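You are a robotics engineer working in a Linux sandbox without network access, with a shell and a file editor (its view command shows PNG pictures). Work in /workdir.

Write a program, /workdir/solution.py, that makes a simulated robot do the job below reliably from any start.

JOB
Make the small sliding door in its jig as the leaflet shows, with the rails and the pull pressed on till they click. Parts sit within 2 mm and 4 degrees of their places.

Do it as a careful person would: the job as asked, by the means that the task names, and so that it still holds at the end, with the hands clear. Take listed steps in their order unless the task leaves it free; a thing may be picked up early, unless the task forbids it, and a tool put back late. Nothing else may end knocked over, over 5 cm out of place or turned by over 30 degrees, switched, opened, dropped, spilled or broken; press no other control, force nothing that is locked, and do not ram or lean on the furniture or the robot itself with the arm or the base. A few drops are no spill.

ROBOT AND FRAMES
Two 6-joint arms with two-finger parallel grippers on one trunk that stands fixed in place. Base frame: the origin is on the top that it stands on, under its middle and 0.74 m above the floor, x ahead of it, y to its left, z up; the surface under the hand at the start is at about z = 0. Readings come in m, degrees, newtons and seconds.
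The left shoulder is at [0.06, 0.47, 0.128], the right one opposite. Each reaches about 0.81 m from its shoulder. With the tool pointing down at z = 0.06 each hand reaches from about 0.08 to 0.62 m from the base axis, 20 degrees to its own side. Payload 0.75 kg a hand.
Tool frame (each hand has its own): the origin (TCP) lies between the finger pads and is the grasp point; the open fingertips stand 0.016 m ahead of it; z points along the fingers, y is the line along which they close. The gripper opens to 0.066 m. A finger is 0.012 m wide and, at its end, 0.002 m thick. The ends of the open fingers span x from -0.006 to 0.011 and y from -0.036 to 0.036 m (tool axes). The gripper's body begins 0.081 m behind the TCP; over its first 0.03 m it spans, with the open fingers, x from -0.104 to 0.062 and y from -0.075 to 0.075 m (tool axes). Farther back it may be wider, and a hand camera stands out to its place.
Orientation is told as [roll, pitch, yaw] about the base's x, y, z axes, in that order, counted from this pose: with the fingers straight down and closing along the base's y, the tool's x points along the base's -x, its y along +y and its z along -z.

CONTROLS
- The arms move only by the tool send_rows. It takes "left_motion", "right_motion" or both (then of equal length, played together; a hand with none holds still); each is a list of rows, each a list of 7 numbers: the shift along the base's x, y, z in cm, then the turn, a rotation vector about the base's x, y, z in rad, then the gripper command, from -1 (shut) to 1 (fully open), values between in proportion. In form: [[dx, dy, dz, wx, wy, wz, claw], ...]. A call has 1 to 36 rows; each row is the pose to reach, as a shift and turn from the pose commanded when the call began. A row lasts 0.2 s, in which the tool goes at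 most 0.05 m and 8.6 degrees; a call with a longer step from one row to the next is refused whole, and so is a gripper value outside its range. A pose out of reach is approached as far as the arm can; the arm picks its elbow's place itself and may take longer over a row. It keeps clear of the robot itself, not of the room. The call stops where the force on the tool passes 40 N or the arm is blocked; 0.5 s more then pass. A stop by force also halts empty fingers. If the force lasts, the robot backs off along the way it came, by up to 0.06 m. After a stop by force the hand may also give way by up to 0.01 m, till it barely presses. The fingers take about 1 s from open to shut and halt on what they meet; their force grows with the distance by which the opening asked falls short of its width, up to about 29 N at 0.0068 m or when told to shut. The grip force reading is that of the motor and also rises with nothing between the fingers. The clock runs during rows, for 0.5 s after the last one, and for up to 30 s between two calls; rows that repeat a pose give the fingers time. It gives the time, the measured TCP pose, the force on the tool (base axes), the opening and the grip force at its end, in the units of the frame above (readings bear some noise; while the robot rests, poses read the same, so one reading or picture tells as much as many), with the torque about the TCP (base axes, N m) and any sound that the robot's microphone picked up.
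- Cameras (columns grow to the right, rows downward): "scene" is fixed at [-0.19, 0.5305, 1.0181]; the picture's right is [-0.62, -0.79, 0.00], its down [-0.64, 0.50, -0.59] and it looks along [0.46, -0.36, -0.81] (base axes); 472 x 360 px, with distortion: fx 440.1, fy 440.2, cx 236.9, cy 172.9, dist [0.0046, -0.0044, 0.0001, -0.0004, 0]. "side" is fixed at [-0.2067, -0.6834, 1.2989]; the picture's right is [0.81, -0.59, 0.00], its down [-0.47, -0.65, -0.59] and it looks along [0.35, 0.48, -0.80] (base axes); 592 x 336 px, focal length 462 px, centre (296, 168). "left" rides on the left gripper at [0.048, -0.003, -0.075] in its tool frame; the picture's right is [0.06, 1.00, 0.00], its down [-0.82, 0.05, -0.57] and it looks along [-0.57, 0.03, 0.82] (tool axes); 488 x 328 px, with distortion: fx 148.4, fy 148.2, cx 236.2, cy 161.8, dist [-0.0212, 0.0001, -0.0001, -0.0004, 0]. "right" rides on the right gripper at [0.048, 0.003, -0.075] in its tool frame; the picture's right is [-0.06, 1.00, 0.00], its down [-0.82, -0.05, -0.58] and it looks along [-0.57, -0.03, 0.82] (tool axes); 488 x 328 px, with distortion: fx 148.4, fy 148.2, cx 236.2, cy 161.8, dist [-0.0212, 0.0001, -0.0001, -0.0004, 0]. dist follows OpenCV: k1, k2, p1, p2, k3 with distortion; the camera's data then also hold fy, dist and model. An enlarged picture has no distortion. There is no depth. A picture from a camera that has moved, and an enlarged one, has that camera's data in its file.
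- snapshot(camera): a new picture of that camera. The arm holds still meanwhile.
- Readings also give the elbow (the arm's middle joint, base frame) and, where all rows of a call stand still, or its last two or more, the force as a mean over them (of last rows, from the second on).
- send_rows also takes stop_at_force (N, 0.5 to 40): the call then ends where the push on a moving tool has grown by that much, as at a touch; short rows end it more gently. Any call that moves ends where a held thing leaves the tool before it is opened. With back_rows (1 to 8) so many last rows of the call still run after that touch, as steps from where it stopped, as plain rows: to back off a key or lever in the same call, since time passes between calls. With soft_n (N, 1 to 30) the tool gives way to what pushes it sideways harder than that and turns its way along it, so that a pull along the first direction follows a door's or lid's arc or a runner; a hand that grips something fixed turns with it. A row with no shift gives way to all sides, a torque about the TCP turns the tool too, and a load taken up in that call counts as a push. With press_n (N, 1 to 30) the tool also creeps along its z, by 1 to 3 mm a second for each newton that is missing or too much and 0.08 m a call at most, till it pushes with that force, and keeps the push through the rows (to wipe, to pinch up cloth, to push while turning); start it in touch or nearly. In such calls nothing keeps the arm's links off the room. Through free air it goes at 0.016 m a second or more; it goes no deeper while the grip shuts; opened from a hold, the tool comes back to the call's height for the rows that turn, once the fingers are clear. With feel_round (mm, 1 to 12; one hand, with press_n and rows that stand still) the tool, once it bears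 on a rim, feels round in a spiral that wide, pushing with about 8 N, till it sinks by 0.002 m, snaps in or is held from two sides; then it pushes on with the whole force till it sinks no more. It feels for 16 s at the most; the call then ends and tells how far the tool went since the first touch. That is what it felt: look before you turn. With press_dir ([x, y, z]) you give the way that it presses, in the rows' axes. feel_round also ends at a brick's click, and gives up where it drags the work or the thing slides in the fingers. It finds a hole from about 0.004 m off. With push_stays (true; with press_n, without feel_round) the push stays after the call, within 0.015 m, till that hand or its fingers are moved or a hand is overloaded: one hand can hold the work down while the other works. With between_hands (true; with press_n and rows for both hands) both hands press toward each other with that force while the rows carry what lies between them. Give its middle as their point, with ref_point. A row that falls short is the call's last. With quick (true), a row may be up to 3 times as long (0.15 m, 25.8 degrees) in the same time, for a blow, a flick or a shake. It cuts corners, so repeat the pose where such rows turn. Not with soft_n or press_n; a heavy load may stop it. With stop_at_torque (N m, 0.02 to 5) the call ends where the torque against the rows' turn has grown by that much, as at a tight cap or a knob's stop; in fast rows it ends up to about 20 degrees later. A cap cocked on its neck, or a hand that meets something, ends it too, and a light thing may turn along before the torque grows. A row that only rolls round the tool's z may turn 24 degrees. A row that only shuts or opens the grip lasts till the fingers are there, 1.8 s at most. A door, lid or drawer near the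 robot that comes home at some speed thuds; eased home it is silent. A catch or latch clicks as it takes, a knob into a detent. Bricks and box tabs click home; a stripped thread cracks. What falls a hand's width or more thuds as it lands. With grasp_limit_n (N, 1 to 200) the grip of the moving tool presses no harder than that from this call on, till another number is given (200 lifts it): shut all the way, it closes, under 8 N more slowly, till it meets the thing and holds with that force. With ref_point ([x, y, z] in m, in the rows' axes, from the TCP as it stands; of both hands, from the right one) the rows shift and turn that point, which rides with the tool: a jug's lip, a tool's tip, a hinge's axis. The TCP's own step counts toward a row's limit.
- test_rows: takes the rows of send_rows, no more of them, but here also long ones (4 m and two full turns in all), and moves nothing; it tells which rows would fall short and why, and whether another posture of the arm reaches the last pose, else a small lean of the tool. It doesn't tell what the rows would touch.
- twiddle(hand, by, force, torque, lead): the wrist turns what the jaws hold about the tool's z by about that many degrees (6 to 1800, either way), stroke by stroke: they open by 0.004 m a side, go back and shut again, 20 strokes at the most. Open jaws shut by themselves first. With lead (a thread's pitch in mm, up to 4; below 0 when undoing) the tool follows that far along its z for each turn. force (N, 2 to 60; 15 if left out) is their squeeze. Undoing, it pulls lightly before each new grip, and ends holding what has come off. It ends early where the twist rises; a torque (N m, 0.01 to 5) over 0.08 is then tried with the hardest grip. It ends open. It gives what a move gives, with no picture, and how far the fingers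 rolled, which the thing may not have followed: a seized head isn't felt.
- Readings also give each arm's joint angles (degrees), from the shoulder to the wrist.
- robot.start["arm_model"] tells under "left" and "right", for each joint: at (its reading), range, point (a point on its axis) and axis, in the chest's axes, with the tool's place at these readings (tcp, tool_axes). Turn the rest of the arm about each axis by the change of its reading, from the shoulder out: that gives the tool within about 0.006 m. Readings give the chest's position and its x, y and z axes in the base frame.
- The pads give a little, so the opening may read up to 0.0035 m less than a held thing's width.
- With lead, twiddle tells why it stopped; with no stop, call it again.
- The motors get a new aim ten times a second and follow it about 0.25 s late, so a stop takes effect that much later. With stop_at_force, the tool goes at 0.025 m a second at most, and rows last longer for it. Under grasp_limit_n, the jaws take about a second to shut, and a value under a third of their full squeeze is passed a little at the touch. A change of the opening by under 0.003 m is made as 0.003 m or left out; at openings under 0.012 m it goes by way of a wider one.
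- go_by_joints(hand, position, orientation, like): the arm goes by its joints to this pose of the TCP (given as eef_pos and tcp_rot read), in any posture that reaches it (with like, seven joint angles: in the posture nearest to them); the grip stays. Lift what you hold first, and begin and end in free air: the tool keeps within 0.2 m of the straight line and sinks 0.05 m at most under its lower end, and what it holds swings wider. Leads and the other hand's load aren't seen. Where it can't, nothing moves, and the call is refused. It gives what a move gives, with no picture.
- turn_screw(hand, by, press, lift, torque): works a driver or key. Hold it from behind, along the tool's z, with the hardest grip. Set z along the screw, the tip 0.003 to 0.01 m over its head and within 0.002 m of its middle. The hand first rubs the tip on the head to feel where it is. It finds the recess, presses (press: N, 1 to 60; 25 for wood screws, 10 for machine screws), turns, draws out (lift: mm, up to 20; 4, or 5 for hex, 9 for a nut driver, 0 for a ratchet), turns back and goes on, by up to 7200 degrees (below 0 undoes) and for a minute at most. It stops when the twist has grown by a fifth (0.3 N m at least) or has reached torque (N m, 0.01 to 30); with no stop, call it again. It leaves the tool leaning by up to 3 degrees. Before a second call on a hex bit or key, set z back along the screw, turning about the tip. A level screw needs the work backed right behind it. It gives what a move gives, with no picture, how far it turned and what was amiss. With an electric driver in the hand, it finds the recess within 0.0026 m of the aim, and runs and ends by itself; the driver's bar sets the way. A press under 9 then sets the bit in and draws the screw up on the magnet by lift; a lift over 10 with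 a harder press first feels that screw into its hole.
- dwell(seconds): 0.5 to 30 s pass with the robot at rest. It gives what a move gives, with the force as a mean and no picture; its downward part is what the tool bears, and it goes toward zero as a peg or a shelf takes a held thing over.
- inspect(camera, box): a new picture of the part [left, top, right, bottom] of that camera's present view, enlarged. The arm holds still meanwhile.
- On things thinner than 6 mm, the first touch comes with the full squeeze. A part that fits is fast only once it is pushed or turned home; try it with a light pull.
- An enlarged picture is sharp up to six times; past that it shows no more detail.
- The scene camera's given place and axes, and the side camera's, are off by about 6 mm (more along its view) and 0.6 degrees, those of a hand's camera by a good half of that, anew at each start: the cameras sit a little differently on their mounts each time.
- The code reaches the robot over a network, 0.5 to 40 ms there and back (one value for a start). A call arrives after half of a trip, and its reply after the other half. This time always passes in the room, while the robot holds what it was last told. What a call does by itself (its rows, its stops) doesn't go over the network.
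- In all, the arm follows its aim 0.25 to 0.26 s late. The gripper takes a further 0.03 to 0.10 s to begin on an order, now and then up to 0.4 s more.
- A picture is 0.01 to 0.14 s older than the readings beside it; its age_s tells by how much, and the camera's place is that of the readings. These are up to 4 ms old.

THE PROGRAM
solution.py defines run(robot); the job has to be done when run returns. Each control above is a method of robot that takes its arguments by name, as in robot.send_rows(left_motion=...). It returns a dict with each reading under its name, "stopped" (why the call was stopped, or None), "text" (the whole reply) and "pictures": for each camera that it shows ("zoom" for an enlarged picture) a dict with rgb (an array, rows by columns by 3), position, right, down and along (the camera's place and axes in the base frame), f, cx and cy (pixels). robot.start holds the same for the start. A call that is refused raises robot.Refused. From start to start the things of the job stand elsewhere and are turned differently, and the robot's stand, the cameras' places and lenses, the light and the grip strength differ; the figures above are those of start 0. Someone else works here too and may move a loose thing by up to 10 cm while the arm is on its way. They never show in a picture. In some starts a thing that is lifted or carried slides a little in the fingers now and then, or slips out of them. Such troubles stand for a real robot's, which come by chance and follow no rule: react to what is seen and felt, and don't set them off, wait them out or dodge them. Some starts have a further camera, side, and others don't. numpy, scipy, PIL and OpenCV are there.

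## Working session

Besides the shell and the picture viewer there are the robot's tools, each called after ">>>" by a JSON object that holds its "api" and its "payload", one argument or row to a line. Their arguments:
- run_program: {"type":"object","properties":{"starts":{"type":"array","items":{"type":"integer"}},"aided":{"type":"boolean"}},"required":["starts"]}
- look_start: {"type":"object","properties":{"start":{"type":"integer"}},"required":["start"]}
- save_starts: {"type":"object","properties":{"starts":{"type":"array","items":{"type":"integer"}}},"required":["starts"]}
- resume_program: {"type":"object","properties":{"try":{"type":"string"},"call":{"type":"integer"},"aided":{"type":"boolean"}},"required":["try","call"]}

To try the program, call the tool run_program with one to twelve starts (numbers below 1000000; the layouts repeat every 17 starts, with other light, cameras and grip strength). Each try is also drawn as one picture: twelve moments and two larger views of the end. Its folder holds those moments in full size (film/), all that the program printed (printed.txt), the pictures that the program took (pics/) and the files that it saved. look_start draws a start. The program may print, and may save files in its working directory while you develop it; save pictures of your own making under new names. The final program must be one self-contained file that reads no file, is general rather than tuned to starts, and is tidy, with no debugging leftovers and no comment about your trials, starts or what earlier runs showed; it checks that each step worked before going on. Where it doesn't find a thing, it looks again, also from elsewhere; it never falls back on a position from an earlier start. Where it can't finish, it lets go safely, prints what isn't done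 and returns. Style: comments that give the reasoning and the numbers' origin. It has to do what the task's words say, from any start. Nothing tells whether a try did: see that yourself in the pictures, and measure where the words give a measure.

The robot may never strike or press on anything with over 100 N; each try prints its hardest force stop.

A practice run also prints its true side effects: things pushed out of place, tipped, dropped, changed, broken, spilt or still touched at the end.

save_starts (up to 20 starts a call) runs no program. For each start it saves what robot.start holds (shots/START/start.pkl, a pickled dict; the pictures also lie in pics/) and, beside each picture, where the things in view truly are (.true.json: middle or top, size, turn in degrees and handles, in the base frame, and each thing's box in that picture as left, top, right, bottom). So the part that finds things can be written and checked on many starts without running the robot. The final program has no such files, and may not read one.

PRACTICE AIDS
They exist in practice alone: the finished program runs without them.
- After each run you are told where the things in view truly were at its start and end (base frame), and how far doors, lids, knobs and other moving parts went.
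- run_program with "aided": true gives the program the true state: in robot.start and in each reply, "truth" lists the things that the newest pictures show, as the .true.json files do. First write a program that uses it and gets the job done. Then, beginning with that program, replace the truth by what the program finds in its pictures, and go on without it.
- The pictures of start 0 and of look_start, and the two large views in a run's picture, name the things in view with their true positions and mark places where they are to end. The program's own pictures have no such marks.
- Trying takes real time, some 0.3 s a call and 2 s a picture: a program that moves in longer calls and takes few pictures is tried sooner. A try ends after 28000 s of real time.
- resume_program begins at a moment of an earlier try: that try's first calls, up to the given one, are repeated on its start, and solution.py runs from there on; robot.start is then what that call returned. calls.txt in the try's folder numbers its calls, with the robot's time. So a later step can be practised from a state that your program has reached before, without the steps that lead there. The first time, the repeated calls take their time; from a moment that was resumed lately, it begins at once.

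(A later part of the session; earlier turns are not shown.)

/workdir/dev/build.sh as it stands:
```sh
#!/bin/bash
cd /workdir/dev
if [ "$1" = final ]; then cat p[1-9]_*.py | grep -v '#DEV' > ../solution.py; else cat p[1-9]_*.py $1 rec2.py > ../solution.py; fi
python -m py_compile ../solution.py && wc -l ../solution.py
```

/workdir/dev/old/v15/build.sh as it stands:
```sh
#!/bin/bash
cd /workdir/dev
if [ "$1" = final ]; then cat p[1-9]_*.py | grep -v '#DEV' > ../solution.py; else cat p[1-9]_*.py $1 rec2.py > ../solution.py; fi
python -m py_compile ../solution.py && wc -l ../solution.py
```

>>> {"api": "run_program", "payload": {
  "starts": [176,177,178,179,180,181,182,183,184,185,186,187]
}}

```text
start 176: the program ran to its end; ended at 766 s after 893 calls; force stops 0; side effects: none; picture: runs/039_start176/film.png
truly, at the start (base frame, m): red blossom strip middle [0.107, 0.244, 0.018], turned -117.0 degrees; blue wave strip middle [0.228, -0.307, 0.018], turned -94.0 degrees; long black rail middle [0.289, 0.369, 0.006], turned -94.0 degrees; short black rail middle [0.381, -0.177, 0.006], turned -100.0 degrees; long black rail middle [0.365, 0.363, 0.006], turned -80.0 degrees; short black rail middle [0.393, -0.279, 0.006], turned -164.0 degrees; brass pull middle [0.091, -0.1, 0.007], turned 177.0 degrees; sliding door core middle [0.281, 0.02, 0.015], turned -90.0 degrees; door leaflet middle [0.561, 0.084, 0.133], turned -81.0 degrees
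truly, at the end (base frame, m): red blossom strip middle [0.309, 0.021, 0.016], turned -90.0 degrees; blue wave strip middle [0.252, 0.02, 0.016], turned -90.0 degrees; long black rail middle [0.218, 0.02, 0.024], turned -90.0 degrees; short black rail middle [0.281, -0.119, 0.024], turned -90.0 degrees; long black rail middle [0.342, 0.021, 0.024], turned -90.0 degrees; short black rail middle [0.28, 0.161, 0.024], turned -90.0 degrees; brass pull middle [0.28, 0.116, 0.015], turned -150.0 degrees; strip rest middle [0.228, -0.307, 0.008], turned -92.0 degrees; strip rest middle [0.107, 0.244, 0.008], turned -118.0 degrees
The door is assembled.

start 177: the program ran to its end; ended at 831 s after 977 calls; force stops 0; side effects: none; picture: runs/039_start177/film.png
truly, at the start (base frame, m): red blossom strip middle [0.235, 0.401, 0.018], turned -95.0 degrees; blue wave strip middle [0.222, -0.251, 0.018], turned -92.0 degrees; long black rail middle [0.107, 0.168, 0.006], turned 74.0 degrees; short black rail middle [0.339, -0.147, 0.006], turned -151.0 degrees; long black rail middle [0.499, 0.413, 0.006], turned -146.0 degrees; short black rail middle [0.429, -0.189, 0.006], turned 9.0 degrees; brass pull middle [0.096, -0.171, 0.007], turned 68.0 degrees; sliding door core middle [0.281, 0.07, 0.015], turned -90.0 degrees
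truly, at the end (base frame, m): red blossom strip middle [0.309, 0.07, 0.016], turned -90.0 degrees; blue wave strip middle [0.252, 0.07, 0.016], turned -90.0 degrees; long black rail middle [0.219, 0.07, 0.024], turned 90.0 degrees; short black rail middle [0.281, 0.21, 0.024], turned -90.0 degrees; long black rail middle [0.343, 0.07, 0.024], turned 90.0 degrees; short black rail middle [0.282, -0.07, 0.024], turned 90.0 degrees; brass pull middle [0.281, 0.165, 0.015], turned 60.0 degrees; strip rest middle [0.235, 0.401, 0.008], turned -97.0 degrees; strip rest middle [0.221, -0.251, 0.008], turned -91.0 degrees
The door is assembled.

start 178: the program ran to its end; ended at 985 s after 1109 calls; force stops 0; side effects: none; picture: runs/039_start178/film.png
truly, at the start (base frame, m): red blossom strip middle [0.135, 0.221, 0.018], turned -86.0 degrees; blue wave strip middle [0.221, -0.365, 0.018], turned -91.0 degrees; long black rail middle [0.283, 0.365, 0.006], turned -92.0 degrees; short black rail middle [0.141, -0.22, 0.006], turned -3.0 degrees; long black rail middle [0.407, 0.308, 0.006], turned -93.0 degrees; short black rail middle [0.34, -0.367, 0.006], turned -124.0 degrees; brass pull middle [0.321, -0.462, 0.007], turned -39.0 degrees; sliding door core middle [0.281, -0.03, 0.015], turned -90.0 degrees; door leaflet middle [0.58, 0.014, 0.133], turned -99.0 degrees; strip rest middle [0.221, -0.365, 0.008], turned -90.0 degrees
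truly, at the end (base frame, m): red blossom strip middle [0.31, -0.029, 0.016], turned -90.0 degrees; blue wave strip middle [0.252, -0.029, 0.016], turned -90.0 degrees; long black rail middle [0.219, -0.03, 0.024], turned -90.0 degrees; short black rail middle [0.281, 0.111, 0.024], turned 90.0 degrees; long black rail middle [0.343, -0.029, 0.024], turned -90.0 degrees; short black rail middle [0.281, -0.169, 0.024], turned -90.0 degrees; brass pull middle [0.281, 0.066, 0.015], turned -163.0 degrees; strip rest middle [0.221, -0.365, 0.008], turned -90.0 degrees; strip rest middle [0.135, 0.221, 0.008], turned -87.0 degrees
Setback: the pull isn't where it was expected.
The door is assembled.

start 179: the program ran to its end; ended at 888 s after 1023 calls; force stops 0; side effects: none; picture: runs/039_start179/film.png
truly, at the start (base frame, m): red blossom strip middle [0.137, 0.25, 0.018], turned -99.0 degrees; blue wave strip middle [0.108, -0.23, 0.018], turned -68.0 degrees; long black rail middle [0.434, 0.218, 0.006], turned 105.0 degrees; short black rail middle [0.452, -0.133, 0.006], turned 5.0 degrees; long black rail middle [0.322, 0.338, 0.006], turned -80.0 degrees; short black rail middle [0.298, -0.308, 0.006], turned 30.0 degrees; brass pull middle [0.282, -0.401, 0.007], turned 72.0 degrees; sliding door core middle [0.281, -0.03, 0.015], turned -90.0 degrees; door leaflet middle [0.618, -0.027, 0.133], turned -91.0 degrees; strip rest middle [0.108, -0.23, 0.008], turned -67.0 degrees
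truly, at the end (base frame, m): red blossom strip middle [0.309, -0.03, 0.016], turned -90.0 degrees; blue wave strip middle [0.252, -0.03, 0.016], turned -90.0 degrees; long black rail middle [0.342, -0.03, 0.024], turned 90.0 degrees; short black rail middle [0.28, 0.11, 0.024], turned 90.0 degrees; long black rail middle [0.218, -0.03, 0.024], turned -90.0 degrees; short black rail middle [0.281, -0.17, 0.024], turned 90.0 degrees; brass pull middle [0.28, 0.065, 0.015], turned 122.0 degrees; strip rest middle [0.137, 0.25, 0.008], turned -101.0 degrees; strip rest middle [0.108, -0.23, 0.008], turned -67.0 degrees
The door is assembled.

start 180: the program ran to its end; ended at 791 s after 939 calls; force stops 0; side effects: none; picture: runs/039_start180/film.png
truly, at the start (base frame, m): red blossom strip middle [0.292, 0.421, 0.018], turned -103.0 degrees; blue wave strip middle [0.109, -0.194, 0.018], turned -116.0 degrees; long black rail middle [0.11, 0.161, 0.006], turned -84.0 degrees; short black rail middle [0.33, -0.172, 0.006], turned 94.0 degrees; long black rail middle [0.432, 0.356, 0.006], turned -75.0 degrees; short black rail middle [0.432, 0.001, 0.006], turned 142.0 degrees; brass pull middle [0.346, -0.291, 0.007], turned -121.0 degrees; sliding door core middle [0.281, 0.07, 0.015], turned -90.0 degrees; strip rest middle [0.109, -0.194, 0.008], turned -115.0 degrees; door leaflet middle [0.619, 0.086, 0.133], turned -91.0 degrees
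truly, at the end (base frame, m): red blossom strip middle [0.31, 0.07, 0.016], turned -90.0 degrees; blue wave strip middle [0.253, 0.07, 0.016], turned -90.0 degrees; long black rail middle [0.219, 0.07, 0.024], turned -90.0 degrees; short black rail middle [0.282, -0.07, 0.024], turned 90.0 degrees; long black rail middle [0.343, 0.07, 0.024], turned -90.0 degrees; short black rail middle [0.281, 0.21, 0.024], turned -90.0 degrees; brass pull middle [0.281, 0.165, 0.015], turned -86.0 degrees; strip rest middle [0.292, 0.421, 0.008], turned -104.0 degrees; strip rest middle [0.109, -0.194, 0.008], turned -115.0 degrees
The door is assembled.

start 181: the program ran to its end; ended at 844 s after 985 calls; force stops 0; side effects: none; picture: runs/039_start181/film.png
truly, at the start (base frame, m): red blossom strip middle [0.109, 0.189, 0.018], turned -96.0 degrees; blue wave strip middle [0.222, -0.366, 0.018], turned -91.0 degrees; long black rail middle [0.282, 0.307, 0.006], turned -91.0 degrees; short black rail middle [0.34, -0.395, 0.006], turned -81.0 degrees; long black rail middle [0.414, 0.223, 0.006], turned -98.0 degrees; short black rail middle [0.062, -0.203, 0.006], turned -161.0 degrees; brass pull middle [0.502, -0.273, 0.007], turned 37.0 degrees; sliding door core middle [0.281, -0.03, 0.015], turned -90.0 degrees; door leaflet middle [0.62, 0.001, 0.133], turned -90.0 degrees; strip rest middle [0.222, -0.366, 0.008], turned -89.0 degrees
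truly, at the end (base frame, m): red blossom strip middle [0.31, -0.029, 0.016], turned -90.0 degrees; blue wave strip middle [0.252, -0.029, 0.016], turned -90.0 degrees; long black rail middle [0.343, -0.029, 0.024], turned -90.0 degrees; short black rail middle [0.281, -0.169, 0.024], turned -90.0 degrees; long black rail middle [0.219, -0.029, 0.024], turned -90.0 degrees; short black rail middle [0.281, 0.111, 0.024], turned -90.0 degrees; brass pull middle [0.281, 0.066, 0.015], turned 122.0 degrees; strip rest middle [0.222, -0.366, 0.008], turned -89.0 degrees; strip rest middle [0.109, 0.189, 0.008], turned -98.0 degrees
The door is assembled.

start 182: the program ran to its end; ended at 1132 s after 1149 calls; force stops 0; side effects: none; picture: runs/039_start182/film.png
truly, at the start (base frame, m): red blossom strip middle [0.225, 0.326, 0.018], turned -88.0 degrees; blue wave strip middle [0.266, -0.359, 0.018], turned -95.0 degrees; long black rail middle [0.303, 0.35, 0.006], turned -85.0 degrees; short black rail middle [0.104, -0.028, 0.006], turned -175.0 degrees; long black rail middle [0.093, 0.246, 0.006], turned -113.0 degrees; short black rail middle [0.419, -0.428, 0.006], turned -27.0 degrees; brass pull middle [0.058, -0.286, 0.007], turned 7.0 degrees; strip rest middle [0.266, -0.359, 0.008], turned -94.0 degrees; strip rest middle [0.225, 0.326, 0.008], turned -90.0 degrees
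truly, at the end (base frame, m): red blossom strip middle [0.309, -0.029, 0.016], turned -90.0 degrees; blue wave strip middle [0.251, -0.03, 0.016], turned -90.0 degrees; long black rail middle [0.218, -0.029, 0.024], turned -90.0 degrees; short black rail middle [0.28, 0.111, 0.024], turned -90.0 degrees; long black rail middle [0.342, -0.029, 0.024], turned -90.0 degrees; short black rail middle [0.28, -0.169, 0.024], turned 90.0 degrees; brass pull middle [0.28, 0.066, 0.015], turned -106.0 degrees; strip rest middle [0.266, -0.359, 0.008], turned -94.0 degrees; strip rest middle [0.225, 0.326, 0.008], turned -90.0 degrees
Setback: the long rail has moved.
Setback: no long rail was found within reach.
Setback: the long rail lies out of reach.
Setback: no long rail was found within reach.
The door is assembled.

start 183: the program ran to its end; ended at 1063 s after 1171 calls; force stops 0; side effects: none; picture: runs/039_start183/film.png
truly, at the start (base frame, m): red blossom strip middle [0.14, 0.276, 0.018], turned -117.0 degrees; blue wave strip middle [0.255, -0.367, 0.018], turned -90.0 degrees; long black rail middle [0.312, 0.318, 0.006], turned 99.0 degrees; short black rail middle [0.378, -0.259, 0.006], turned -9.0 degrees; long black rail middle [0.428, 0.224, 0.006], turned 72.0 degrees; short black rail middle [0.448, -0.36, 0.006], turned -88.0 degrees; brass pull middle [0.011, -0.332, 0.007], turned -16.0 degrees; strip rest middle [0.255, -0.367, 0.008], turned -89.0 degrees; strip rest middle [0.14, 0.276, 0.008], turned -118.0 degrees; sliding door core middle [0.281, -0.03, 0.015], turned -90.0 degrees
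truly, at the end (base frame, m): red blossom strip middle [0.309, -0.029, 0.016], turned -90.0 degrees; blue wave strip middle [0.252, -0.03, 0.016], turned -90.0 degrees; long black rail middle [0.342, -0.029, 0.024], turned 90.0 degrees; short black rail middle [0.28, 0.111, 0.024], turned 90.0 degrees; long black rail middle [0.218, -0.03, 0.024], turned 90.0 degrees; short black rail middle [0.281, -0.169, 0.024], turned -90.0 degrees; brass pull middle [0.28, 0.066, 0.015], turned -99.0 degrees; strip rest middle [0.255, -0.367, 0.008], turned -89.0 degrees; strip rest middle [0.14, 0.276, 0.008], turned -118.0 degrees
Setback: the long rail has moved.
The door is assembled.

start 184: the program ran to its end; ended at 774 s after 891 calls; force stops 0; side effects: none; picture: runs/039_start184/film.png
truly, at the start (base frame, m): red blossom strip middle [0.254, 0.45, 0.018], turned -81.0 degrees; blue wave strip middle [0.238, -0.254, 0.018], turned -88.0 degrees; long black rail middle [0.417, 0.303, 0.006], turned -89.0 degrees; short black rail middle [0.371, -0.171, 0.006], turned -123.0 degrees; long black rail middle [0.353, 0.491, 0.006], turned -96.0 degrees; short black rail middle [0.085, -0.028, 0.006], turned -14.0 degrees; brass pull middle [0.397, -0.28, 0.007], turned 89.0 degrees; sliding door core middle [0.231, 0.07, 0.015], turned -90.0 degrees; door leaflet middle [0.55, 0.134, 0.133], turned -91.0 degrees
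truly, at the end (base frame, m): red blossom strip middle [0.26, 0.069, 0.016], turned -90.0 degrees; blue wave strip middle [0.203, 0.069, 0.016], turned -90.0 degrees; long black rail middle [0.294, 0.069, 0.024], turned -90.0 degrees; short black rail middle [0.231, -0.071, 0.024], turned -90.0 degrees; long black rail middle [0.17, 0.069, 0.024], turned 90.0 degrees; short black rail middle [0.232, 0.209, 0.024], turned 90.0 degrees; brass pull middle [0.232, 0.164, 0.015], turned 97.0 degrees; strip rest middle [0.254, 0.45, 0.008], turned -83.0 degrees; strip rest middle [0.238, -0.254, 0.008], turned -87.0 degrees; door leaflet middle [0.55, 0.134, 0.133], turned -91.0 degrees
The door is assembled.

start 185: the program ran to its end; ended at 819 s after 978 calls; force stops 0; side effects: none; picture: runs/039_start185/film.png
truly, at the start (base frame, m): red blossom strip middle [0.224, 0.388, 0.018], turned -88.0 degrees; blue wave strip middle [0.227, -0.26, 0.018], turned -117.0 degrees; long black rail middle [0.413, 0.414, 0.006], turned 87.0 degrees; short black rail middle [0.429, -0.103, 0.006], turned -1.0 degrees; long black rail middle [0.326, 0.403, 0.006], turned -94.0 degrees; short black rail middle [0.112, -0.034, 0.006], turned 90.0 degrees; brass pull middle [0.427, -0.358, 0.007], turned -89.0 degrees; strip rest middle [0.227, -0.26, 0.008], turned -115.0 degrees; sliding door core middle [0.281, 0.07, 0.015], turned -90.0 degrees; door leaflet middle [0.579, 0.152, 0.133], turned -88.0 degrees
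truly, at the end (base frame, m): red blossom strip middle [0.309, 0.071, 0.016], turned -90.0 degrees; blue wave strip middle [0.251, 0.071, 0.016], turned -90.0 degrees; long black rail middle [0.342, 0.071, 0.024], turned 90.0 degrees; short black rail middle [0.28, 0.211, 0.024], turned 90.0 degrees; long black rail middle [0.218, 0.071, 0.024], turned -90.0 degrees; short black rail middle [0.28, -0.069, 0.024], turned 90.0 degrees; brass pull middle [0.28, 0.166, 0.015], turned -26.0 degrees; strip rest middle [0.224, 0.388, 0.008], turned -90.0 degrees; strip rest middle [0.227, -0.26, 0.008], turned -115.0 degrees
The door is assembled.

start 186: the program ran to its end; ended at 1069 s after 1224 calls; force stops 0; side effects: none; picture: runs/039_start186/film.png
truly, at the start (base frame, m): red blossom strip middle [0.226, 0.449, 0.018], turned -82.0 degrees; blue wave strip middle [0.225, -0.248, 0.018], turned -88.0 degrees; long black rail middle [0.057, 0.204, 0.006], turned 135.0 degrees; short black rail middle [0.427, 0.01, 0.006], turned -45.0 degrees; long black rail middle [0.363, 0.45, 0.006], turned 74.0 degrees; short black rail middle [0.371, -0.195, 0.006], turned 119.0 degrees; brass pull middle [0.083, -0.198, 0.007], turned -10.0 degrees; strip rest middle [0.226, 0.449, 0.008], turned -84.0 degrees; strip rest middle [0.225, -0.248, 0.008], turned -86.0 degrees; sliding door core middle [0.281, 0.07, 0.015], turned -90.0 degrees; door leaflet middle [0.608, 0.159, 0.133], turned -93.0 degrees
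truly, at the end (base frame, m): red blossom strip middle [0.31, 0.07, 0.016], turned -90.0 degrees; blue wave strip middle [0.252, 0.07, 0.016], turned -90.0 degrees; long black rail middle [0.219, 0.07, 0.024], turned 90.0 degrees; short black rail middle [0.28, 0.21, 0.024], turned 90.0 degrees; long black rail middle [0.343, 0.07, 0.024], turned 90.0 degrees; short black rail middle [0.281, -0.07, 0.024], turned 90.0 degrees; brass pull middle [0.28, 0.165, 0.015], turned -22.0 degrees; strip rest middle [0.226, 0.449, 0.008], turned -84.0 degrees; strip rest middle [0.225, -0.248, 0.008], turned -86.0 degrees
Setback: the long rail has moved.
The door is assembled.

start 187: the program ran to its end; ended at 760 s after 888 calls; force stops 0; side effects: none; picture: runs/039_start187/film.png
truly, at the start (base frame, m): red blossom strip middle [0.253, 0.328, 0.018], turned -88.0 degrees; blue wave strip middle [0.198, -0.308, 0.018], turned -79.0 degrees; long black rail middle [0.123, 0.178, 0.006], turned 68.0 degrees; short black rail middle [0.384, -0.308, 0.006], turned -180.0 degrees; long black rail middle [0.433, 0.416, 0.006], turned 82.0 degrees; short black rail middle [0.377, -0.455, 0.006], turned 107.0 degrees; brass pull middle [0.49, -0.205, 0.007], turned -133.0 degrees; sliding door core middle [0.281, 0.02, 0.015], turned -90.0 degrees; door leaflet middle [0.581, 0.084, 0.133], turned -91.0 degrees; strip rest middle [0.198, -0.308, 0.008], turned -78.0 degrees
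truly, at the end (base frame, m): red blossom strip middle [0.309, 0.02, 0.016], turned -90.0 degrees; blue wave strip middle [0.252, 0.021, 0.016], turned -90.0 degrees; long black rail middle [0.343, 0.021, 0.024], turned 90.0 degrees; short black rail middle [0.281, -0.119, 0.024], turned -90.0 degrees; long black rail middle [0.219, 0.02, 0.024], turned 90.0 degrees; short black rail middle [0.28, 0.161, 0.024], turned -90.0 degrees; brass pull middle [0.28, 0.116, 0.015], turned -119.0 degrees; strip rest middle [0.253, 0.328, 0.008], turned -90.0 degrees; strip rest middle [0.198, -0.308, 0.008], turned -78.0 degrees
The door is assembled.
```

View /workdir/runs/039_start182/film.png

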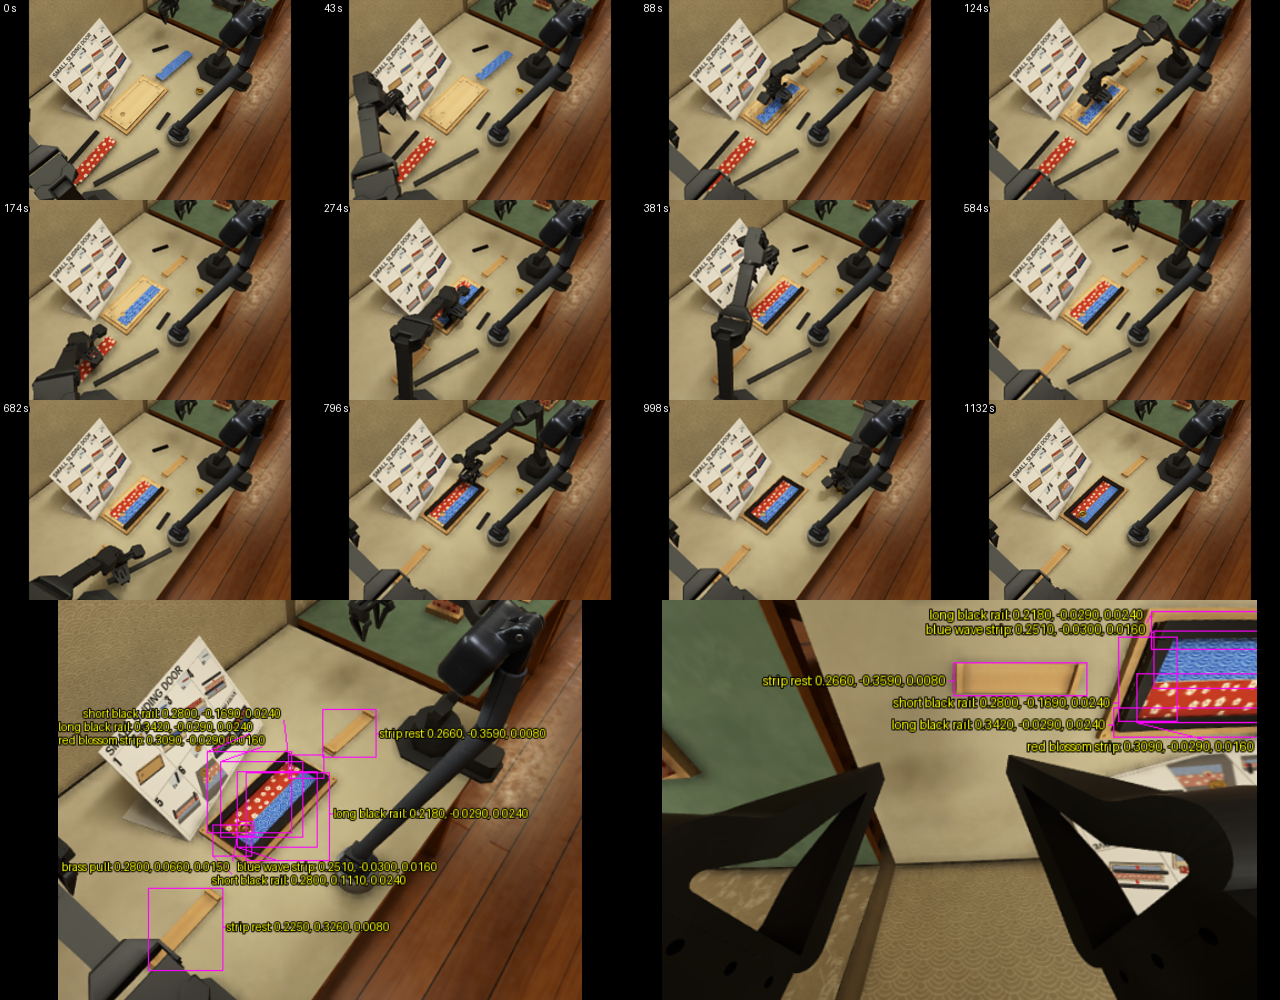

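```bash
cd /workdir/runs/039_start182; ls; ls pics | wc -l; grep -n "test_rows" calls.txt | cut -c1-160 | awk 'NR<8 || NR%10==0'; grep -c test_rows calls.txt; head -5 calls.txt | cut -c1-200
```

```text
calls.txt
film
film.png
pics
printed.txt
solution.py
574
36:36 52.3 s test_rows
164:164 154.5 s test_rows
246:246 219.2 s test_rows
391:391 332.9 s test_rows
520:520 507.0 s test_rows
521:521 507.2 s test_rows
522:522 507.3 s test_rows
525:525 507.7 s test_rows
535:535 508.9 s test_rows
1002:1002 976.6 s test_rows
30
1 1.8 s send_rows
2 5.7 s send_rows
3 5.7 s inspect
4 6.0 s snapshot
5 8.0 s send_rows
```

```bash
cd /workdir/runs/039_start182; sed -n 380,640p calls.txt | awk '$4!="send_rows"{printf "%s:%s:%s ", $1,$2,substr($4,1,4)}' | fold -w 200; echo; ls pics | grep png | tr '\n' ' ' | fold -w 200 | sed -n 4,18p; cat /workdir/dev/v.py
```

```text
388:332.5:insp 389:332.6:insp 390:332.6:snap 391:332.9:test 395:342.6:insp 396:342.6:insp 397:342.6:snap 400:345.4:insp 401:345.5:insp 402:345.5:snap 408:357.9:snap 410:359.6:snap 412:363.7:snap 414:3
67.5:snap 416:372.0:snap 418:374.7:snap 421:381.2:snap 423:383.6:snap 425:387.9:snap 427:391.6:snap 429:395.6:snap 431:398.5:snap 434:405.3:insp 435:405.3:insp 436:405.4:snap 438:406.9:insp 439:407.0:
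insp 440:407.0:snap 442:412.4:insp 443:412.5:insp 444:412.5:snap 446:414.3:insp 447:414.3:insp 448:414.3:snap 454:423.1:snap 456:425.3:snap 458:429.4:snap 460:433.0:snap 462:437.3:snap 464:440.0:snap 
467:446.3:snap 469:448.7:snap 471:452.8:snap 473:456.8:snap 475:460.5:snap 477:463.0:snap 480:469.2:insp 481:469.2:insp 482:469.2:snap 484:471.0:insp 485:471.0:insp 486:471.1:snap 488:475.7:insp 489:4
75.7:insp 490:475.7:snap 492:477.3:insp 493:477.4:insp 494:477.4:snap 499:496.1:insp 500:496.1:insp 501:496.2:snap 503:497.8:insp 504:497.9:insp 505:497.9:snap 510:503.2:insp 511:503.3:insp 512:503.3:
snap 517:506.3:insp 518:506.4:insp 519:506.4:snap 520:507.0:test 521:507.2:test 522:507.3:test 523:507.4:test 524:507.6:test 525:507.7:test 526:507.8:test 527:507.9:test 528:508.1:test 529:508.2:test 
530:508.3:test 531:508.4:test 532:508.6:test 533:508.7:test 534:508.8:test 535:508.9:test 536:509.0:test 537:509.1:test 538:509.3:test 539:509.4:test 548:529.0:snap 550:531.1:snap 552:535.5:snap 554:5
38.8:snap 556:543.5:snap 558:546.1:snap 561:552.4:snap 563:554.3:snap 565:557.9:snap 567:561.6:snap 569:566.2:snap 571:568.9:snap 573:573.9:insp 574:573.9:insp 575:573.9:snap 577:575.7:insp 578:575.7:
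insp 579:575.8:snap 582:583.6:insp 583:583.6:insp 584:583.7:snap 586:585.5:insp 587:585.5:insp 588:585.5:snap 592:595.3:insp 593:595.3:insp 594:595.3:snap 596:597.2:insp 597:597.2:insp 598:597.2:snap 
604:609.4:snap 606:611.1:snap 608:615.1:snap 610:618.5:snap 612:623.3:snap 614:626.1:snap 617:632.2:snap 619:634.6:snap 621:639.5:snap 623:643.2:snap 625:647.7:snap 627:650.1:snap 630:660.1:insp 631:6
60.1:insp 632:660.1:snap 635:665.9:insp 636:665.9:insp 637:666.0:snap 638:667.3:test 640:668.8:insp 
1_zoom.png 1092_zoom.png 1093_right.png 1096_zoom.png 1097_zoom.png 1098_right.png 1128_left.png 115_zoom.png 116_zoom.png 117_right.png 1184_right.png 1186_right.png 1188_right.png 1190_right.png 119
2_right.png 1195_right.png 1198_left.png 119_zoom.png 1200_left.png 1202_left.png 1204_left.png 1206_left.png 1208_left.png 120_zoom.png 121_right.png 125_right.png 173_zoom.png 174_zoom.png 175_right
.png 177_zoom.png 178_zoom.png 179_right.png 184_zoom.png 185_zoom.png 186_left.png 191_zoom.png 192_zoom.png 193_left.png 197_zoom.png 198_zoom.png 199_left.png 223_zoom.png 224_zoom.png 225_left.png
 229_zoom.png 230_zoom.png 231_left.png 263_zoom.png 264_zoom.png 265_left.png 267_zoom.png 268_zoom.png 269_left.png 273_zoom.png 274_zoom.png 275_left.png 278_zoom.png 279_zoom.png 280_left.png 283_
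zoom.png 284_zoom.png 285_left.png 309_zoom.png 310_zoom.png 311_left.png 315_zoom.png 316_zoom.png 317_left.png 380_left.png 425_zoom.png 426_zoom.png 427_left.png 433_zoom.png 434_zoom.png 435_left.
png 438_zoom.png 439_zoom.png 440_left.png 446_right.png 449_right.png 451_right.png 453_right.png 455_right.png 457_right.png 461_left.png 463_left.png 465_left.png 467_left.png 469_left.png 471_left
.png 475_zoom.png 476_zoom.png 477_right.png 479_zoom.png 480_zoom.png 481_right.png 483_zoom.png 484_zoom.png 485_right.png 487_zoom.png 488_zoom.png 489_right.png 496_right.png 498_right.png 500_rig
ht.png 502_right.png 504_right.png 506_right.png 510_left.png 512_left.png 514_left.png 516_left.png 518_left.png 520_left.png 523_zoom.png 524_zoom.png 525_right.png 528_zoom.png 529_zoom.png 530_rig
ht.png 532_zoom.png 533_zoom.png 534_right.png 536_zoom.png 537_zoom.png 538_right.png 544_zoom.png 545_zoom.png 546_left.png 548_zoom.png 549_zoom.png 550_left.png 555_zoom.png 556_zoom.png 557_left.
png 562_zoom.png 563_zoom.png 564_left.png 594_right.png 596_right.png 598_right.png 600_right.png 602_right.png 604_right.png 607_left.png 610_left.png 612_left.png 614_left.png 616_left.png 618_left
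.png 620_zoom.png 621_zoom.png 622_left.png 624_zoom.png 625_zoom.png 626_left.png 630_zoom.png 631_zoom.png 632_right.png 634_zoom.png 635_zoom.png 636_right.png 640_zoom.png 641_zoom.png 642_left.pn
g 644_zoom.png 645_zoom.png 646_left.png 652_right.png 654_right.png 657_right.png 659_right.png 661_right.png 663_right.png 666_left.png 668_left.png 670_left.png 672_left.png 675_left.png 677_left.p
ng 680_zoom.png 681_zoom.png 682_left.png 685_zoom.png 686_zoom.png 687_left.png 690_zoom.png 691_zoom.png 692_left.png 695_zoom.png 696_zoom.png 697_left.png 719_zoom.png 720_zoom.png 721_left.png 72
5_zoom.png 726_zoom.png 727_left.png 776_zoom.png 777_zoom.png 778_right.png 781_zoom.png 782_zoom.png 783_right.png 786_zoom.png 787_zoom.png 788_right.png 812_zoom.png 813_zoom.png 814_right.png 816
_zoom.png 817_zoom.png 818_right.png 867_zoom.png 868_zoom.png 869_left.png 873_zoom.png 874_zoom.png 875_left.png 878_zoom.png 879_zoom.png 880_left.png 904_zoom.png 905_zoom.png 906_left.png 909_zoo
"""python v.py RUN pics... : pictures with the fits drawn in"""
import sys
from logs import *
def pics(run):
    P={};i=0
    for n,k,r in load(run):
        if n in('snapshot','inspect'): i+=1;P[i]=[list(r['pictures'].values())[0]['rgb'],[]]
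        if n=='note:fit': P[k['pic']][1].append(k)
    return P
def drawn(P,i,s=1.2,dots=True):
    im=cv2.resize(P[i][0],None,fx=s,fy=s,interpolation=cv2.INTER_CUBIC)
    for k in P[i][1]*dots:
        for q,h in zip(k['uv'],k['hit']): cv2.circle(im,tuple((((q+.5)*s-.5)*16).astype(int).tolist()),18,(0,255,0) if h else (255,0,255),-1,cv2.LINE_AA,4)
    cv2.putText(im,str(i),(5,im.shape[0]-8),0,.6,(255,255,0),1,cv2.LINE_AA);return im
if __name__=='__main__':
    import os
    if os.path.exists('/tmp/m0.png'): os.remove('/tmp/m0.png')
    ims=[];s=1.1;dots=True;cols=3
    for a in sys.argv[1:]:
        if a.startswith('s='): s=float(a[2:])
        elif a.startswith('c='): cols=int(a[2:])
        elif a=='raw': dots=False
        elif '_' in a: P=pics('/workdir/runs/'+a.replace('_','_start'))
        else: ims.append(drawn(P,int(a),s,dots))
    show(ims,cols)
```

```bash
cd /workdir/runs/039_start182/pics; python - <<'E'
import cv2,numpy as np,glob
ns=[427,435,440,465,467,471,477,485,525,534,546,550,557,564,622,632,642,682,687,692]
ims=[]
for n in ns:
    f=glob.glob(f'{n}_*.png')[0]; im=cv2.resize(cv2.imread(f),(390,262)); cv2.putText(im,f,(5,255),0,.5,(0,255,255),1); ims.append(im)
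cv2.imwrite('/tmp/m0.png',np.vstack([np.hstack(ims[i:i+4]) for i in range(0,20,4)]))
E
```

```text
(no output)
```

View /tmp/m0.png

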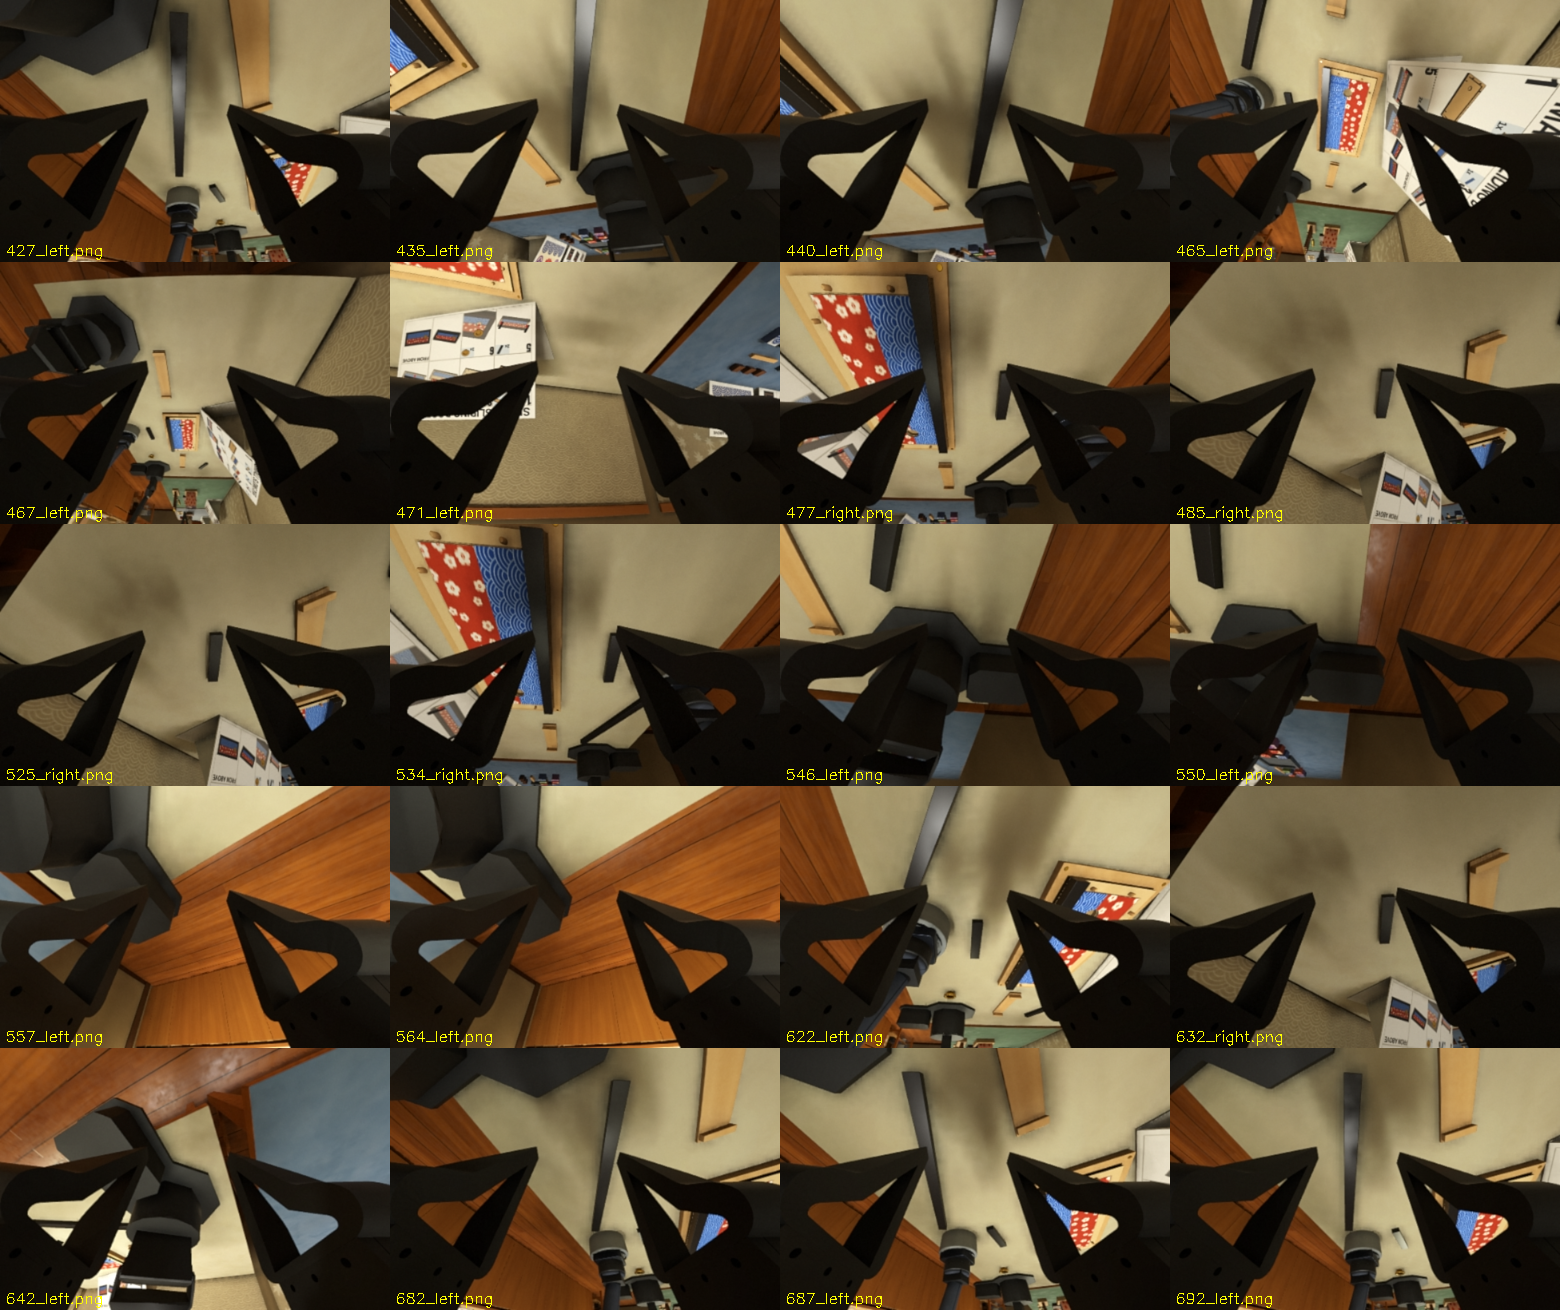

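```bash
cd /workdir/dev; bash build.sh; cat rec2.py | cut -c1-200; grep -n "#DEV" p*.py | cut -c1-200; cat mapchk.py | cut -c1-200; cat logs.py | cut -c1-200
```

```text
1953 ../solution.py


import pickle as _pk, time as _tm
U = np.r_[[1000] * 3, [57.2958] * 3]
np.set_printoptions(precision=1, suppress=True, linewidth=250, floatmode='fixed')
_S = dict(call=0, pic=0, t=0)
_log = open('log.txt', 'w'); _f = open('log.pkl', 'wb')
def _fmt(v):
    if isinstance(v, np.ndarray): return '[' + ' '.join(f'{x:.1f}' for x in v.ravel()) + ']'
    if isinstance(v, (float, np.floating)): return f'{v:.4g}'
    if isinstance(v, dict): return '{' + ' '.join(f'{k}:{_fmt(x)}' for k, x in sorted(v.items())) + '}'
    if isinstance(v, (list, tuple)): return '/'.join(map(_fmt, v))
    return str(v)
def note(name, fit=None, **kw):
    if name == 'seen': _S['kind'] = kw['kind']
    if fit is not None and hasattr(fit, 'probes'):
        p = fit.probes; uv = p.each(Picture.project, carry(fit.T, p.points))
        for n in np.unique(p.source):
            _pk.dump(('note:fit', dict(pic=_S['pic'] - len(p.pictures) + 1 + n, uv=uv[p.source == n], hit=fit.hit[p.source == n]), None), _f)
        kw['found'] = {str(n): (int(fit.hit[fit.names == n].sum()), int((fit.names == n).sum())) for n in set(fit.names)}
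    if name in ('hover', 'touch', 'light', 'felt', 'twist', 'down', 'lies', 'pressed', 'DONE', 'held', 'TROUBLE') and 'moved' in _S: kw['T'] = _S['moved']
    print(f"c{_S['call']} p{_S['pic']} t{_S['t']:.0f} {name}", *(f'{k}={_fmt(v)}' for k, v in kw.items()), file=_log, flush=True)
def keep_map(t):
    np.save(f"map{_S['call']}.npy", t.colours.astype(np.float16))
class _Rec:
    def __init__(s, robot):
        s._r = robot; s.start = robot.start; s.Refused = robot.Refused; s._put('start', {}, robot.start)
    def _put(s, name, kw, r):
        if isinstance(r, dict):
            r = dict(r); r['pictures'] = {c: {**p, 'rgb': cv2.imencode('.png', p['rgb'], [cv2.IMWRITE_PNG_COMPRESSION, 1])[1].tobytes()} for c, p in (r.get('pictures') or {}).items()}
        _pk.dump((name, kw, r), _f); _f.flush()
    def __getattr__(s, name):
        f = getattr(s._r, name)
        def call(**kw):
            _S['call'] += 1
            try: r = f(**kw)
            except s.Refused as e:
                s._put(name, kw, str(e)); note('REFUSED', why=str(e)); raise
            _S['pic'] += name in ('snapshot', 'inspect'); _S['t'] = r.get('time', _S['t'])
            s._put(name, kw, r)
            for t in r.get('truth') or []:
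                if 'centre' not in t: continue
                key = f"{t['name'].split()[0]}:" + ','.join(str(round(v)) for v in (*np.multiply(t['centre'], 1000), t.get('yaw', 0), t.get('tilt', 0)))
                if key not in _S.get('last', {key}) and t['name'].split()[-1] == _S.get('kind', '').split(' ')[-1] and (key not in _S['ever'] or not r.get('pictures') and not _S['fresh']): _S['moved']
                _S.setdefault('next', set()).add(key); _S.setdefault('ever', set()).add(key)
            _S['last'], _S['next'], _S['fresh'] = _S.get('next', set()), set(), bool(r.get('pictures'))
            if name != 'send_rows' and r.get('heard'): note('HEARD', what=r['heard'], by=name)
            if name == 'send_rows':
                odd = [l for l in r['text'].split('\n') if l and not l.startswith(('left_', 'right_', 'chest', 'time', 'truth', 'stops so far')) and 'joints allow' not in l]
                if odd or r['stopped']: note('TEXT', text=' | '.join(odd)[:300])
            return r
        return call
def _wrap(name):
    f = getattr(Job, name)
    def g(s, arm, pictures, part=None, *more):
        n = arm.now
        _pk.dump(('note:state', dict(name=name, pic=_S['pic'], n=len(pictures), since=[p.since for p in pictures], more=more, side=arm.side, now={k: v for k, v in vars(n).items() if k != 'chain'}, mea
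                  anchor=s.anchor, fitted=[(k.name, T) for k, T in s.fitted], part=part and (part.kind.name, part.anchor, bool(part.holder))), None), _f)
        return f(s, arm, pictures, part, *more)
    setattr(Job, name, g)
_wrap('see_door'); _wrap('see_part')
_run = run
def run(robot):
    _run(_Rec(robot)); note('end', cpu=_tm.process_time())
p1_vision.py:325:        self.probes = probes  #DEV
p2_shapes.py:82:        note('onedge', lying=lying.share(), standing=standing.share())  #DEV
p2_shapes.py:93:        self.dip = min(ratios); note('holes', ratio=self.dip)  #DEV
p2_shapes.py:144:                note('notch', end=end, hue=hue)  #DEV
p2_shapes.py:183:        note('face', cup=cup, plug=plug)  #DEV
p2_shapes.py:209:KINDS = (BLUE_STRIP, RED_STRIP, LONG_RAIL, SHORT_RAIL, PULL)  #DEV
p2_shapes.py:318:        self.paper = paper  #DEV
p4_arm.py:139:        note('test', n=len(path), room=room, reply=reply["text"][:600].replace('\n', ' '))  #DEV
p4_arm.py:219:            note('steer', miss=miss * U, push=self.now.push, lag=gap(self.now.read, self.aim) * U)  #DEV
p4_arm.py:244:            note('align', aside=moves.sum(0)[[0, 1, 5]] * 1000, turns=turns / DEG * 10, miss=gap(goal, self.tool @ point) * U)  #DEV
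p4_arm.py:256:            note('sink', left=left * 1000, at=to_vec(self.tool @ point) * U, F=self.now.force, push=self.now.push, k=self.clicked)  #DEV
p4_arm.py:268:            note('felt', F=self.now.force, k=self.clicked)  #DEV
p4_arm.py:280:                note('relax', F=self.now.force, push=self.now.push, at=self.tool[:3, 3] * 1000)  #DEV
p4_arm.py:298:            note('drag', went=(self.tool[:3, 3] - start) * 1000, want=shift * 1000, push=self.now.push)  #DEV
p5_job.py:118:        first = fit.share()  #DEV
p5_job.py:126:        note('fit', fit=fit, what=where.__name__, good=fit.share() >= share and first == fit.share(), share=(first, fit.share()), d=to_vec(inv(where(self.belief.mean)) @ arm.camera @ fit
p5_job.py:213:        note('present', of=[f"{kind.name[0]}{'+' if any(np.linalg.norm((place - p)[:3, 3]) < MM for _, p in self.fitted) else '-'}{self.table.likeness(kind, self.door @ place):.2f}" for 
p5_job.py:216:        note('leaflet', at=[to_vec(T) * U for T in self.obstacles.leaflets], door=to_vec(self.door) * U); keep_map(self.table)  #DEV
p5_job.py:256:        if fallen: note('lies', kind=part.kind.name, at=to_vec(inv(self.door) @ part.pose) * U)  #DEV
p5_job.py:267:        note('seen', kind=kind.name, at=[np.r_[score * 100, to_vec(T)[[0, 1, 5]] * U[[0, 1, 5]]] for score, T in found])  #DEV
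p5_job.py:293:        note('held', tip=carry(inv(part.held), TIP) * 1000, turn=to_vec(DOWN @ part.held)[3:] / DEG)  #DEV
p5_job.py:398:        note('gripped', w=arm.now.opening, miss=to_vec(grip @ held) * U, tip=carry(inv(held), TIP) * 1000)  #DEV
p5_job.py:441:            note('meet', miss=gap(goal, taker.tool) * U, j=taker.now.angles / DEG, g=giver.now.angles / DEG); taker.picture()  #DEV
p5_job.py:469:        note('hover', d=self.off(part, touch) * U)  #DEV
p5_job.py:471:        note('touch', d=self.off(part, touch) * U, push=arm.now.push)  #DEV
p5_job.py:489:        note('down', d=self.off(part, goal) * U, push=arm.now.push, k=arm.clicked)  #DEV
p5_job.py:507:            note('light', d=self.off(part, goal) * U, push=arm.now.push, k=arm.clicked)  #DEV
p5_job.py:511:            note('light', d=self.off(part, goal) * U, push=arm.now.push, k=arm.clicked)  #DEV
p5_job.py:523:                note('twist', d=self.off(part, goal) * U, push=arm.now.push, k=arm.clicked)  #DEV
p5_job.py:568:        note('pressed', at=carry(inv(self.door @ T) @ arm.tool, TIP) * 1000, push=arm.now.push, k=arm.clicked)  #DEV
p5_job.py:583:            note('settle', off=off * 1000)  #DEV
p5_job.py:615:            note('plan', kind=kind.name, cost=plan.cost, arm=plan.arm.side, at=to_vec(part.pose) * U, grip=to_vec(plan.grip @ DOWN) * U, goal=to_vec(plan.goal)[[0, 1, 5]] * U[[0, 1, 5]],
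p5_job.py:673:        note('TROUBLE', why=trouble if isinstance(trouble, Trouble) else 'BUG ' + __import__('traceback').format_exc()[-700:].replace('\n', ' '))  #DEV
p5_job.py:693:        note('DONE', kind=kind.name)  #DEV
"""scores of true and false candidates on the first map of each run"""
from replay import *
import collections
m=module();S=collections.defaultdict(lambda:([],[]))
for d in sorted(glob.glob('/workdir/runs/0*')):
    fs=sorted(glob.glob(d+'/map*.npy'),key=lambda f:int(f.split('map')[1][:-4]))
    if not fs or d.split('/')[-1]<sys.argv[1]: continue
    t=m.TableMap.__new__(m.TableMap);x,y=(np.arange(a,b,t.CELL) for a,b in zip(t.LOW,t.HIGH));t.points=np.stack(np.meshgrid(x,y,[.014]),-1)[:,:,0].astype(np.float32)
    t.colours=np.load(fs[0]).astype(np.float32);t.taken=[]
    f=open(d+'/log.pkl','rb');truth={}
    for i in range(45):
        n,k,r=pickle.load(f)
        if i==0: start=r
        for q in (r.get('truth') or []) if isinstance(r,dict) else []:
            if 'centre' in q: truth[q['name'],tuple(np.round(q['centre'],2))]=q
    if not truth: continue
    class R: Refused=Exception
    for p in start['pictures'].values(): p['rgb']=np.zeros((2,2,3))
    R.start=start;j=m.Job(R);j.obstacles.leaflets=t.leaflet()
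    for kind in m.KINDS:
        true=[np.array(q['centre'][:2]) for (n,_),q in truth.items() if all(w in n for w in kind.name.split())]
        found=t.parts(kind,[],j.obstacles)
        for p in true: S[kind.name][0].append((round(max([s for s,T in found if np.linalg.norm(T[:2,3]-p)<.03]+[0]),2),d[-3:]))
        S[kind.name][1].extend((round(s,2),d[-3:],np.round(T[:2,3]*1000).astype(int).tolist()) for s,T in found if all(np.linalg.norm(T[:2,3]-p)>.03 for p in true))
for k,(a,b) in S.items(): print(k,len(a),'worst true',*[f'{s}:{r}' for s,r in sorted(a)[:5]],'| false',len(b),*[f'{s}:{r}:{p}' for s,r,p in sorted(b)[::-1][:5]])
import pickle,cv2,numpy as np,glob
def load(d):
    if not d.startswith('/') and not d.startswith('runs'): d=glob.glob(f'/workdir/runs/{d}*')[0]
    f=open(glob.glob(d+'/**/log.pkl',recursive=True)[0],'rb'); out=[]
    while True:
        try: n,k,r=pickle.load(f)
        except Exception: break
        if isinstance(r,dict):
            for p in r['pictures'].values(): p['rgb']=cv2.imdecode(np.frombuffer(p['rgb'],np.uint8),1)
        out.append((n,k,r))
    return out
def show(ims,cols=3,scale=1,out='/tmp/m0.png'):
    if scale!=1: ims=[cv2.resize(i,None,fx=scale,fy=scale,interpolation=cv2.INTER_CUBIC if scale>1 else cv2.INTER_AREA) for i in ims]
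    H=max(i.shape[0] for i in ims);W=max(i.shape[1] for i in ims)
    cols=min(cols,len(ims))
    m=np.zeros((H*((len(ims)+cols-1)//cols),W*cols,3),np.uint8)
    for j,i in enumerate(ims):
        if i.ndim==2: i=np.dstack([i]*3)
        m[j//cols*H:j//cols*H+i.shape[0],j%cols*W:j%cols*W+i.shape[1]]=i
    cv2.imwrite(out,m[...,::-1])
def draw(f,img=None,scale=2):
    from p1_vision import carry
    if img is None: img=cv2.resize(f.picture.rgb.astype(np.uint8),None,fx=scale,fy=scale,interpolation=cv2.INTER_CUBIC)
    if not hasattr(f,'probes'): return img
    uv=f.picture.project(carry(f.T,f.probes.points))
    for q,h in zip(uv,f.hit): cv2.circle(img,tuple((((q+.5)*scale-.5)*16).astype(int).tolist()),20,(0,255,0) if h else (255,0,255),-1,cv2.LINE_AA,4)
    return img
def rays(p,uv):
    K=np.array([[p.f[0],0,p.centre[0]],[0,p.f[1],p.centre[1]],[0,0,1]])
    q=cv2.undistortPointsIter(np.array(uv,float).reshape(-1,1,2),K,p.dist,None,None,(3,30,1e-9)).reshape(-1,2)
    return np.c_[q,np.ones(len(q))]
def lm(res,x,n=10,h=1e-6,verbose=False):
    lam=1e-4;r=res(x)
    for it in range(n):
        J=np.array([(res(x+h*e)-r)/h for e in np.eye(len(x))]).T;H=J.T@J;g=J.T@r
        for k in range(12):
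            d=-np.linalg.solve(H+lam*np.diag(np.diag(H)+1e-9),g);r2=res(x+d)
            if r2@r2<r@r: lam/=10;break
            lam*=10
        else: break
        done=r@r-r2@r2<1e-4*(r@r);x,r=x+d,r2
        if verbose: print(it,r@r/2,lam)
        if done: break
    class S: pass
    s=S();s.x=x;s.fun=r;s.cost=r@r/2;s.H=H;return s
```

>>> {"api": "run_program", "payload": {
  "starts": [182],
  "aided": true
}}

```text
start 182: the program ran to its end; ended at 878 s after 970 calls; force stops 0; side effects: none; picture: runs/040_start182/film.png
truly, at the start (base frame, m): red blossom strip middle [0.225, 0.326, 0.018], turned -88.0 degrees; blue wave strip middle [0.266, -0.359, 0.018], turned -95.0 degrees; long black rail middle [0.303, 0.35, 0.006], turned -85.0 degrees; short black rail middle [0.104, -0.028, 0.006], turned -175.0 degrees; long black rail middle [0.093, 0.246, 0.006], turned -113.0 degrees; short black rail middle [0.419, -0.428, 0.006], turned -27.0 degrees; brass pull middle [0.058, -0.286, 0.007], turned 7.0 degrees; strip rest middle [0.266, -0.359, 0.008], turned -94.0 degrees; strip rest middle [0.225, 0.326, 0.008], turned -90.0 degrees
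truly, at the end (base frame, m): red blossom strip middle [0.311, -0.031, 0.016], turned -90.0 degrees; blue wave strip middle [0.253, -0.031, 0.016], turned -90.0 degrees; long black rail middle [0.22, -0.031, 0.024], turned -90.0 degrees; short black rail middle [0.282, 0.109, 0.024], turned -90.0 degrees; long black rail middle [0.344, -0.031, 0.024], turned 90.0 degrees; short black rail middle [0.282, -0.171, 0.024], turned 90.0 degrees; brass pull middle [0.282, 0.064, 0.015], turned -28.0 degrees; strip rest middle [0.266, -0.359, 0.008], turned -94.0 degrees; strip rest middle [0.225, 0.326, 0.008], turned -90.0 degrees
The door is assembled.
```

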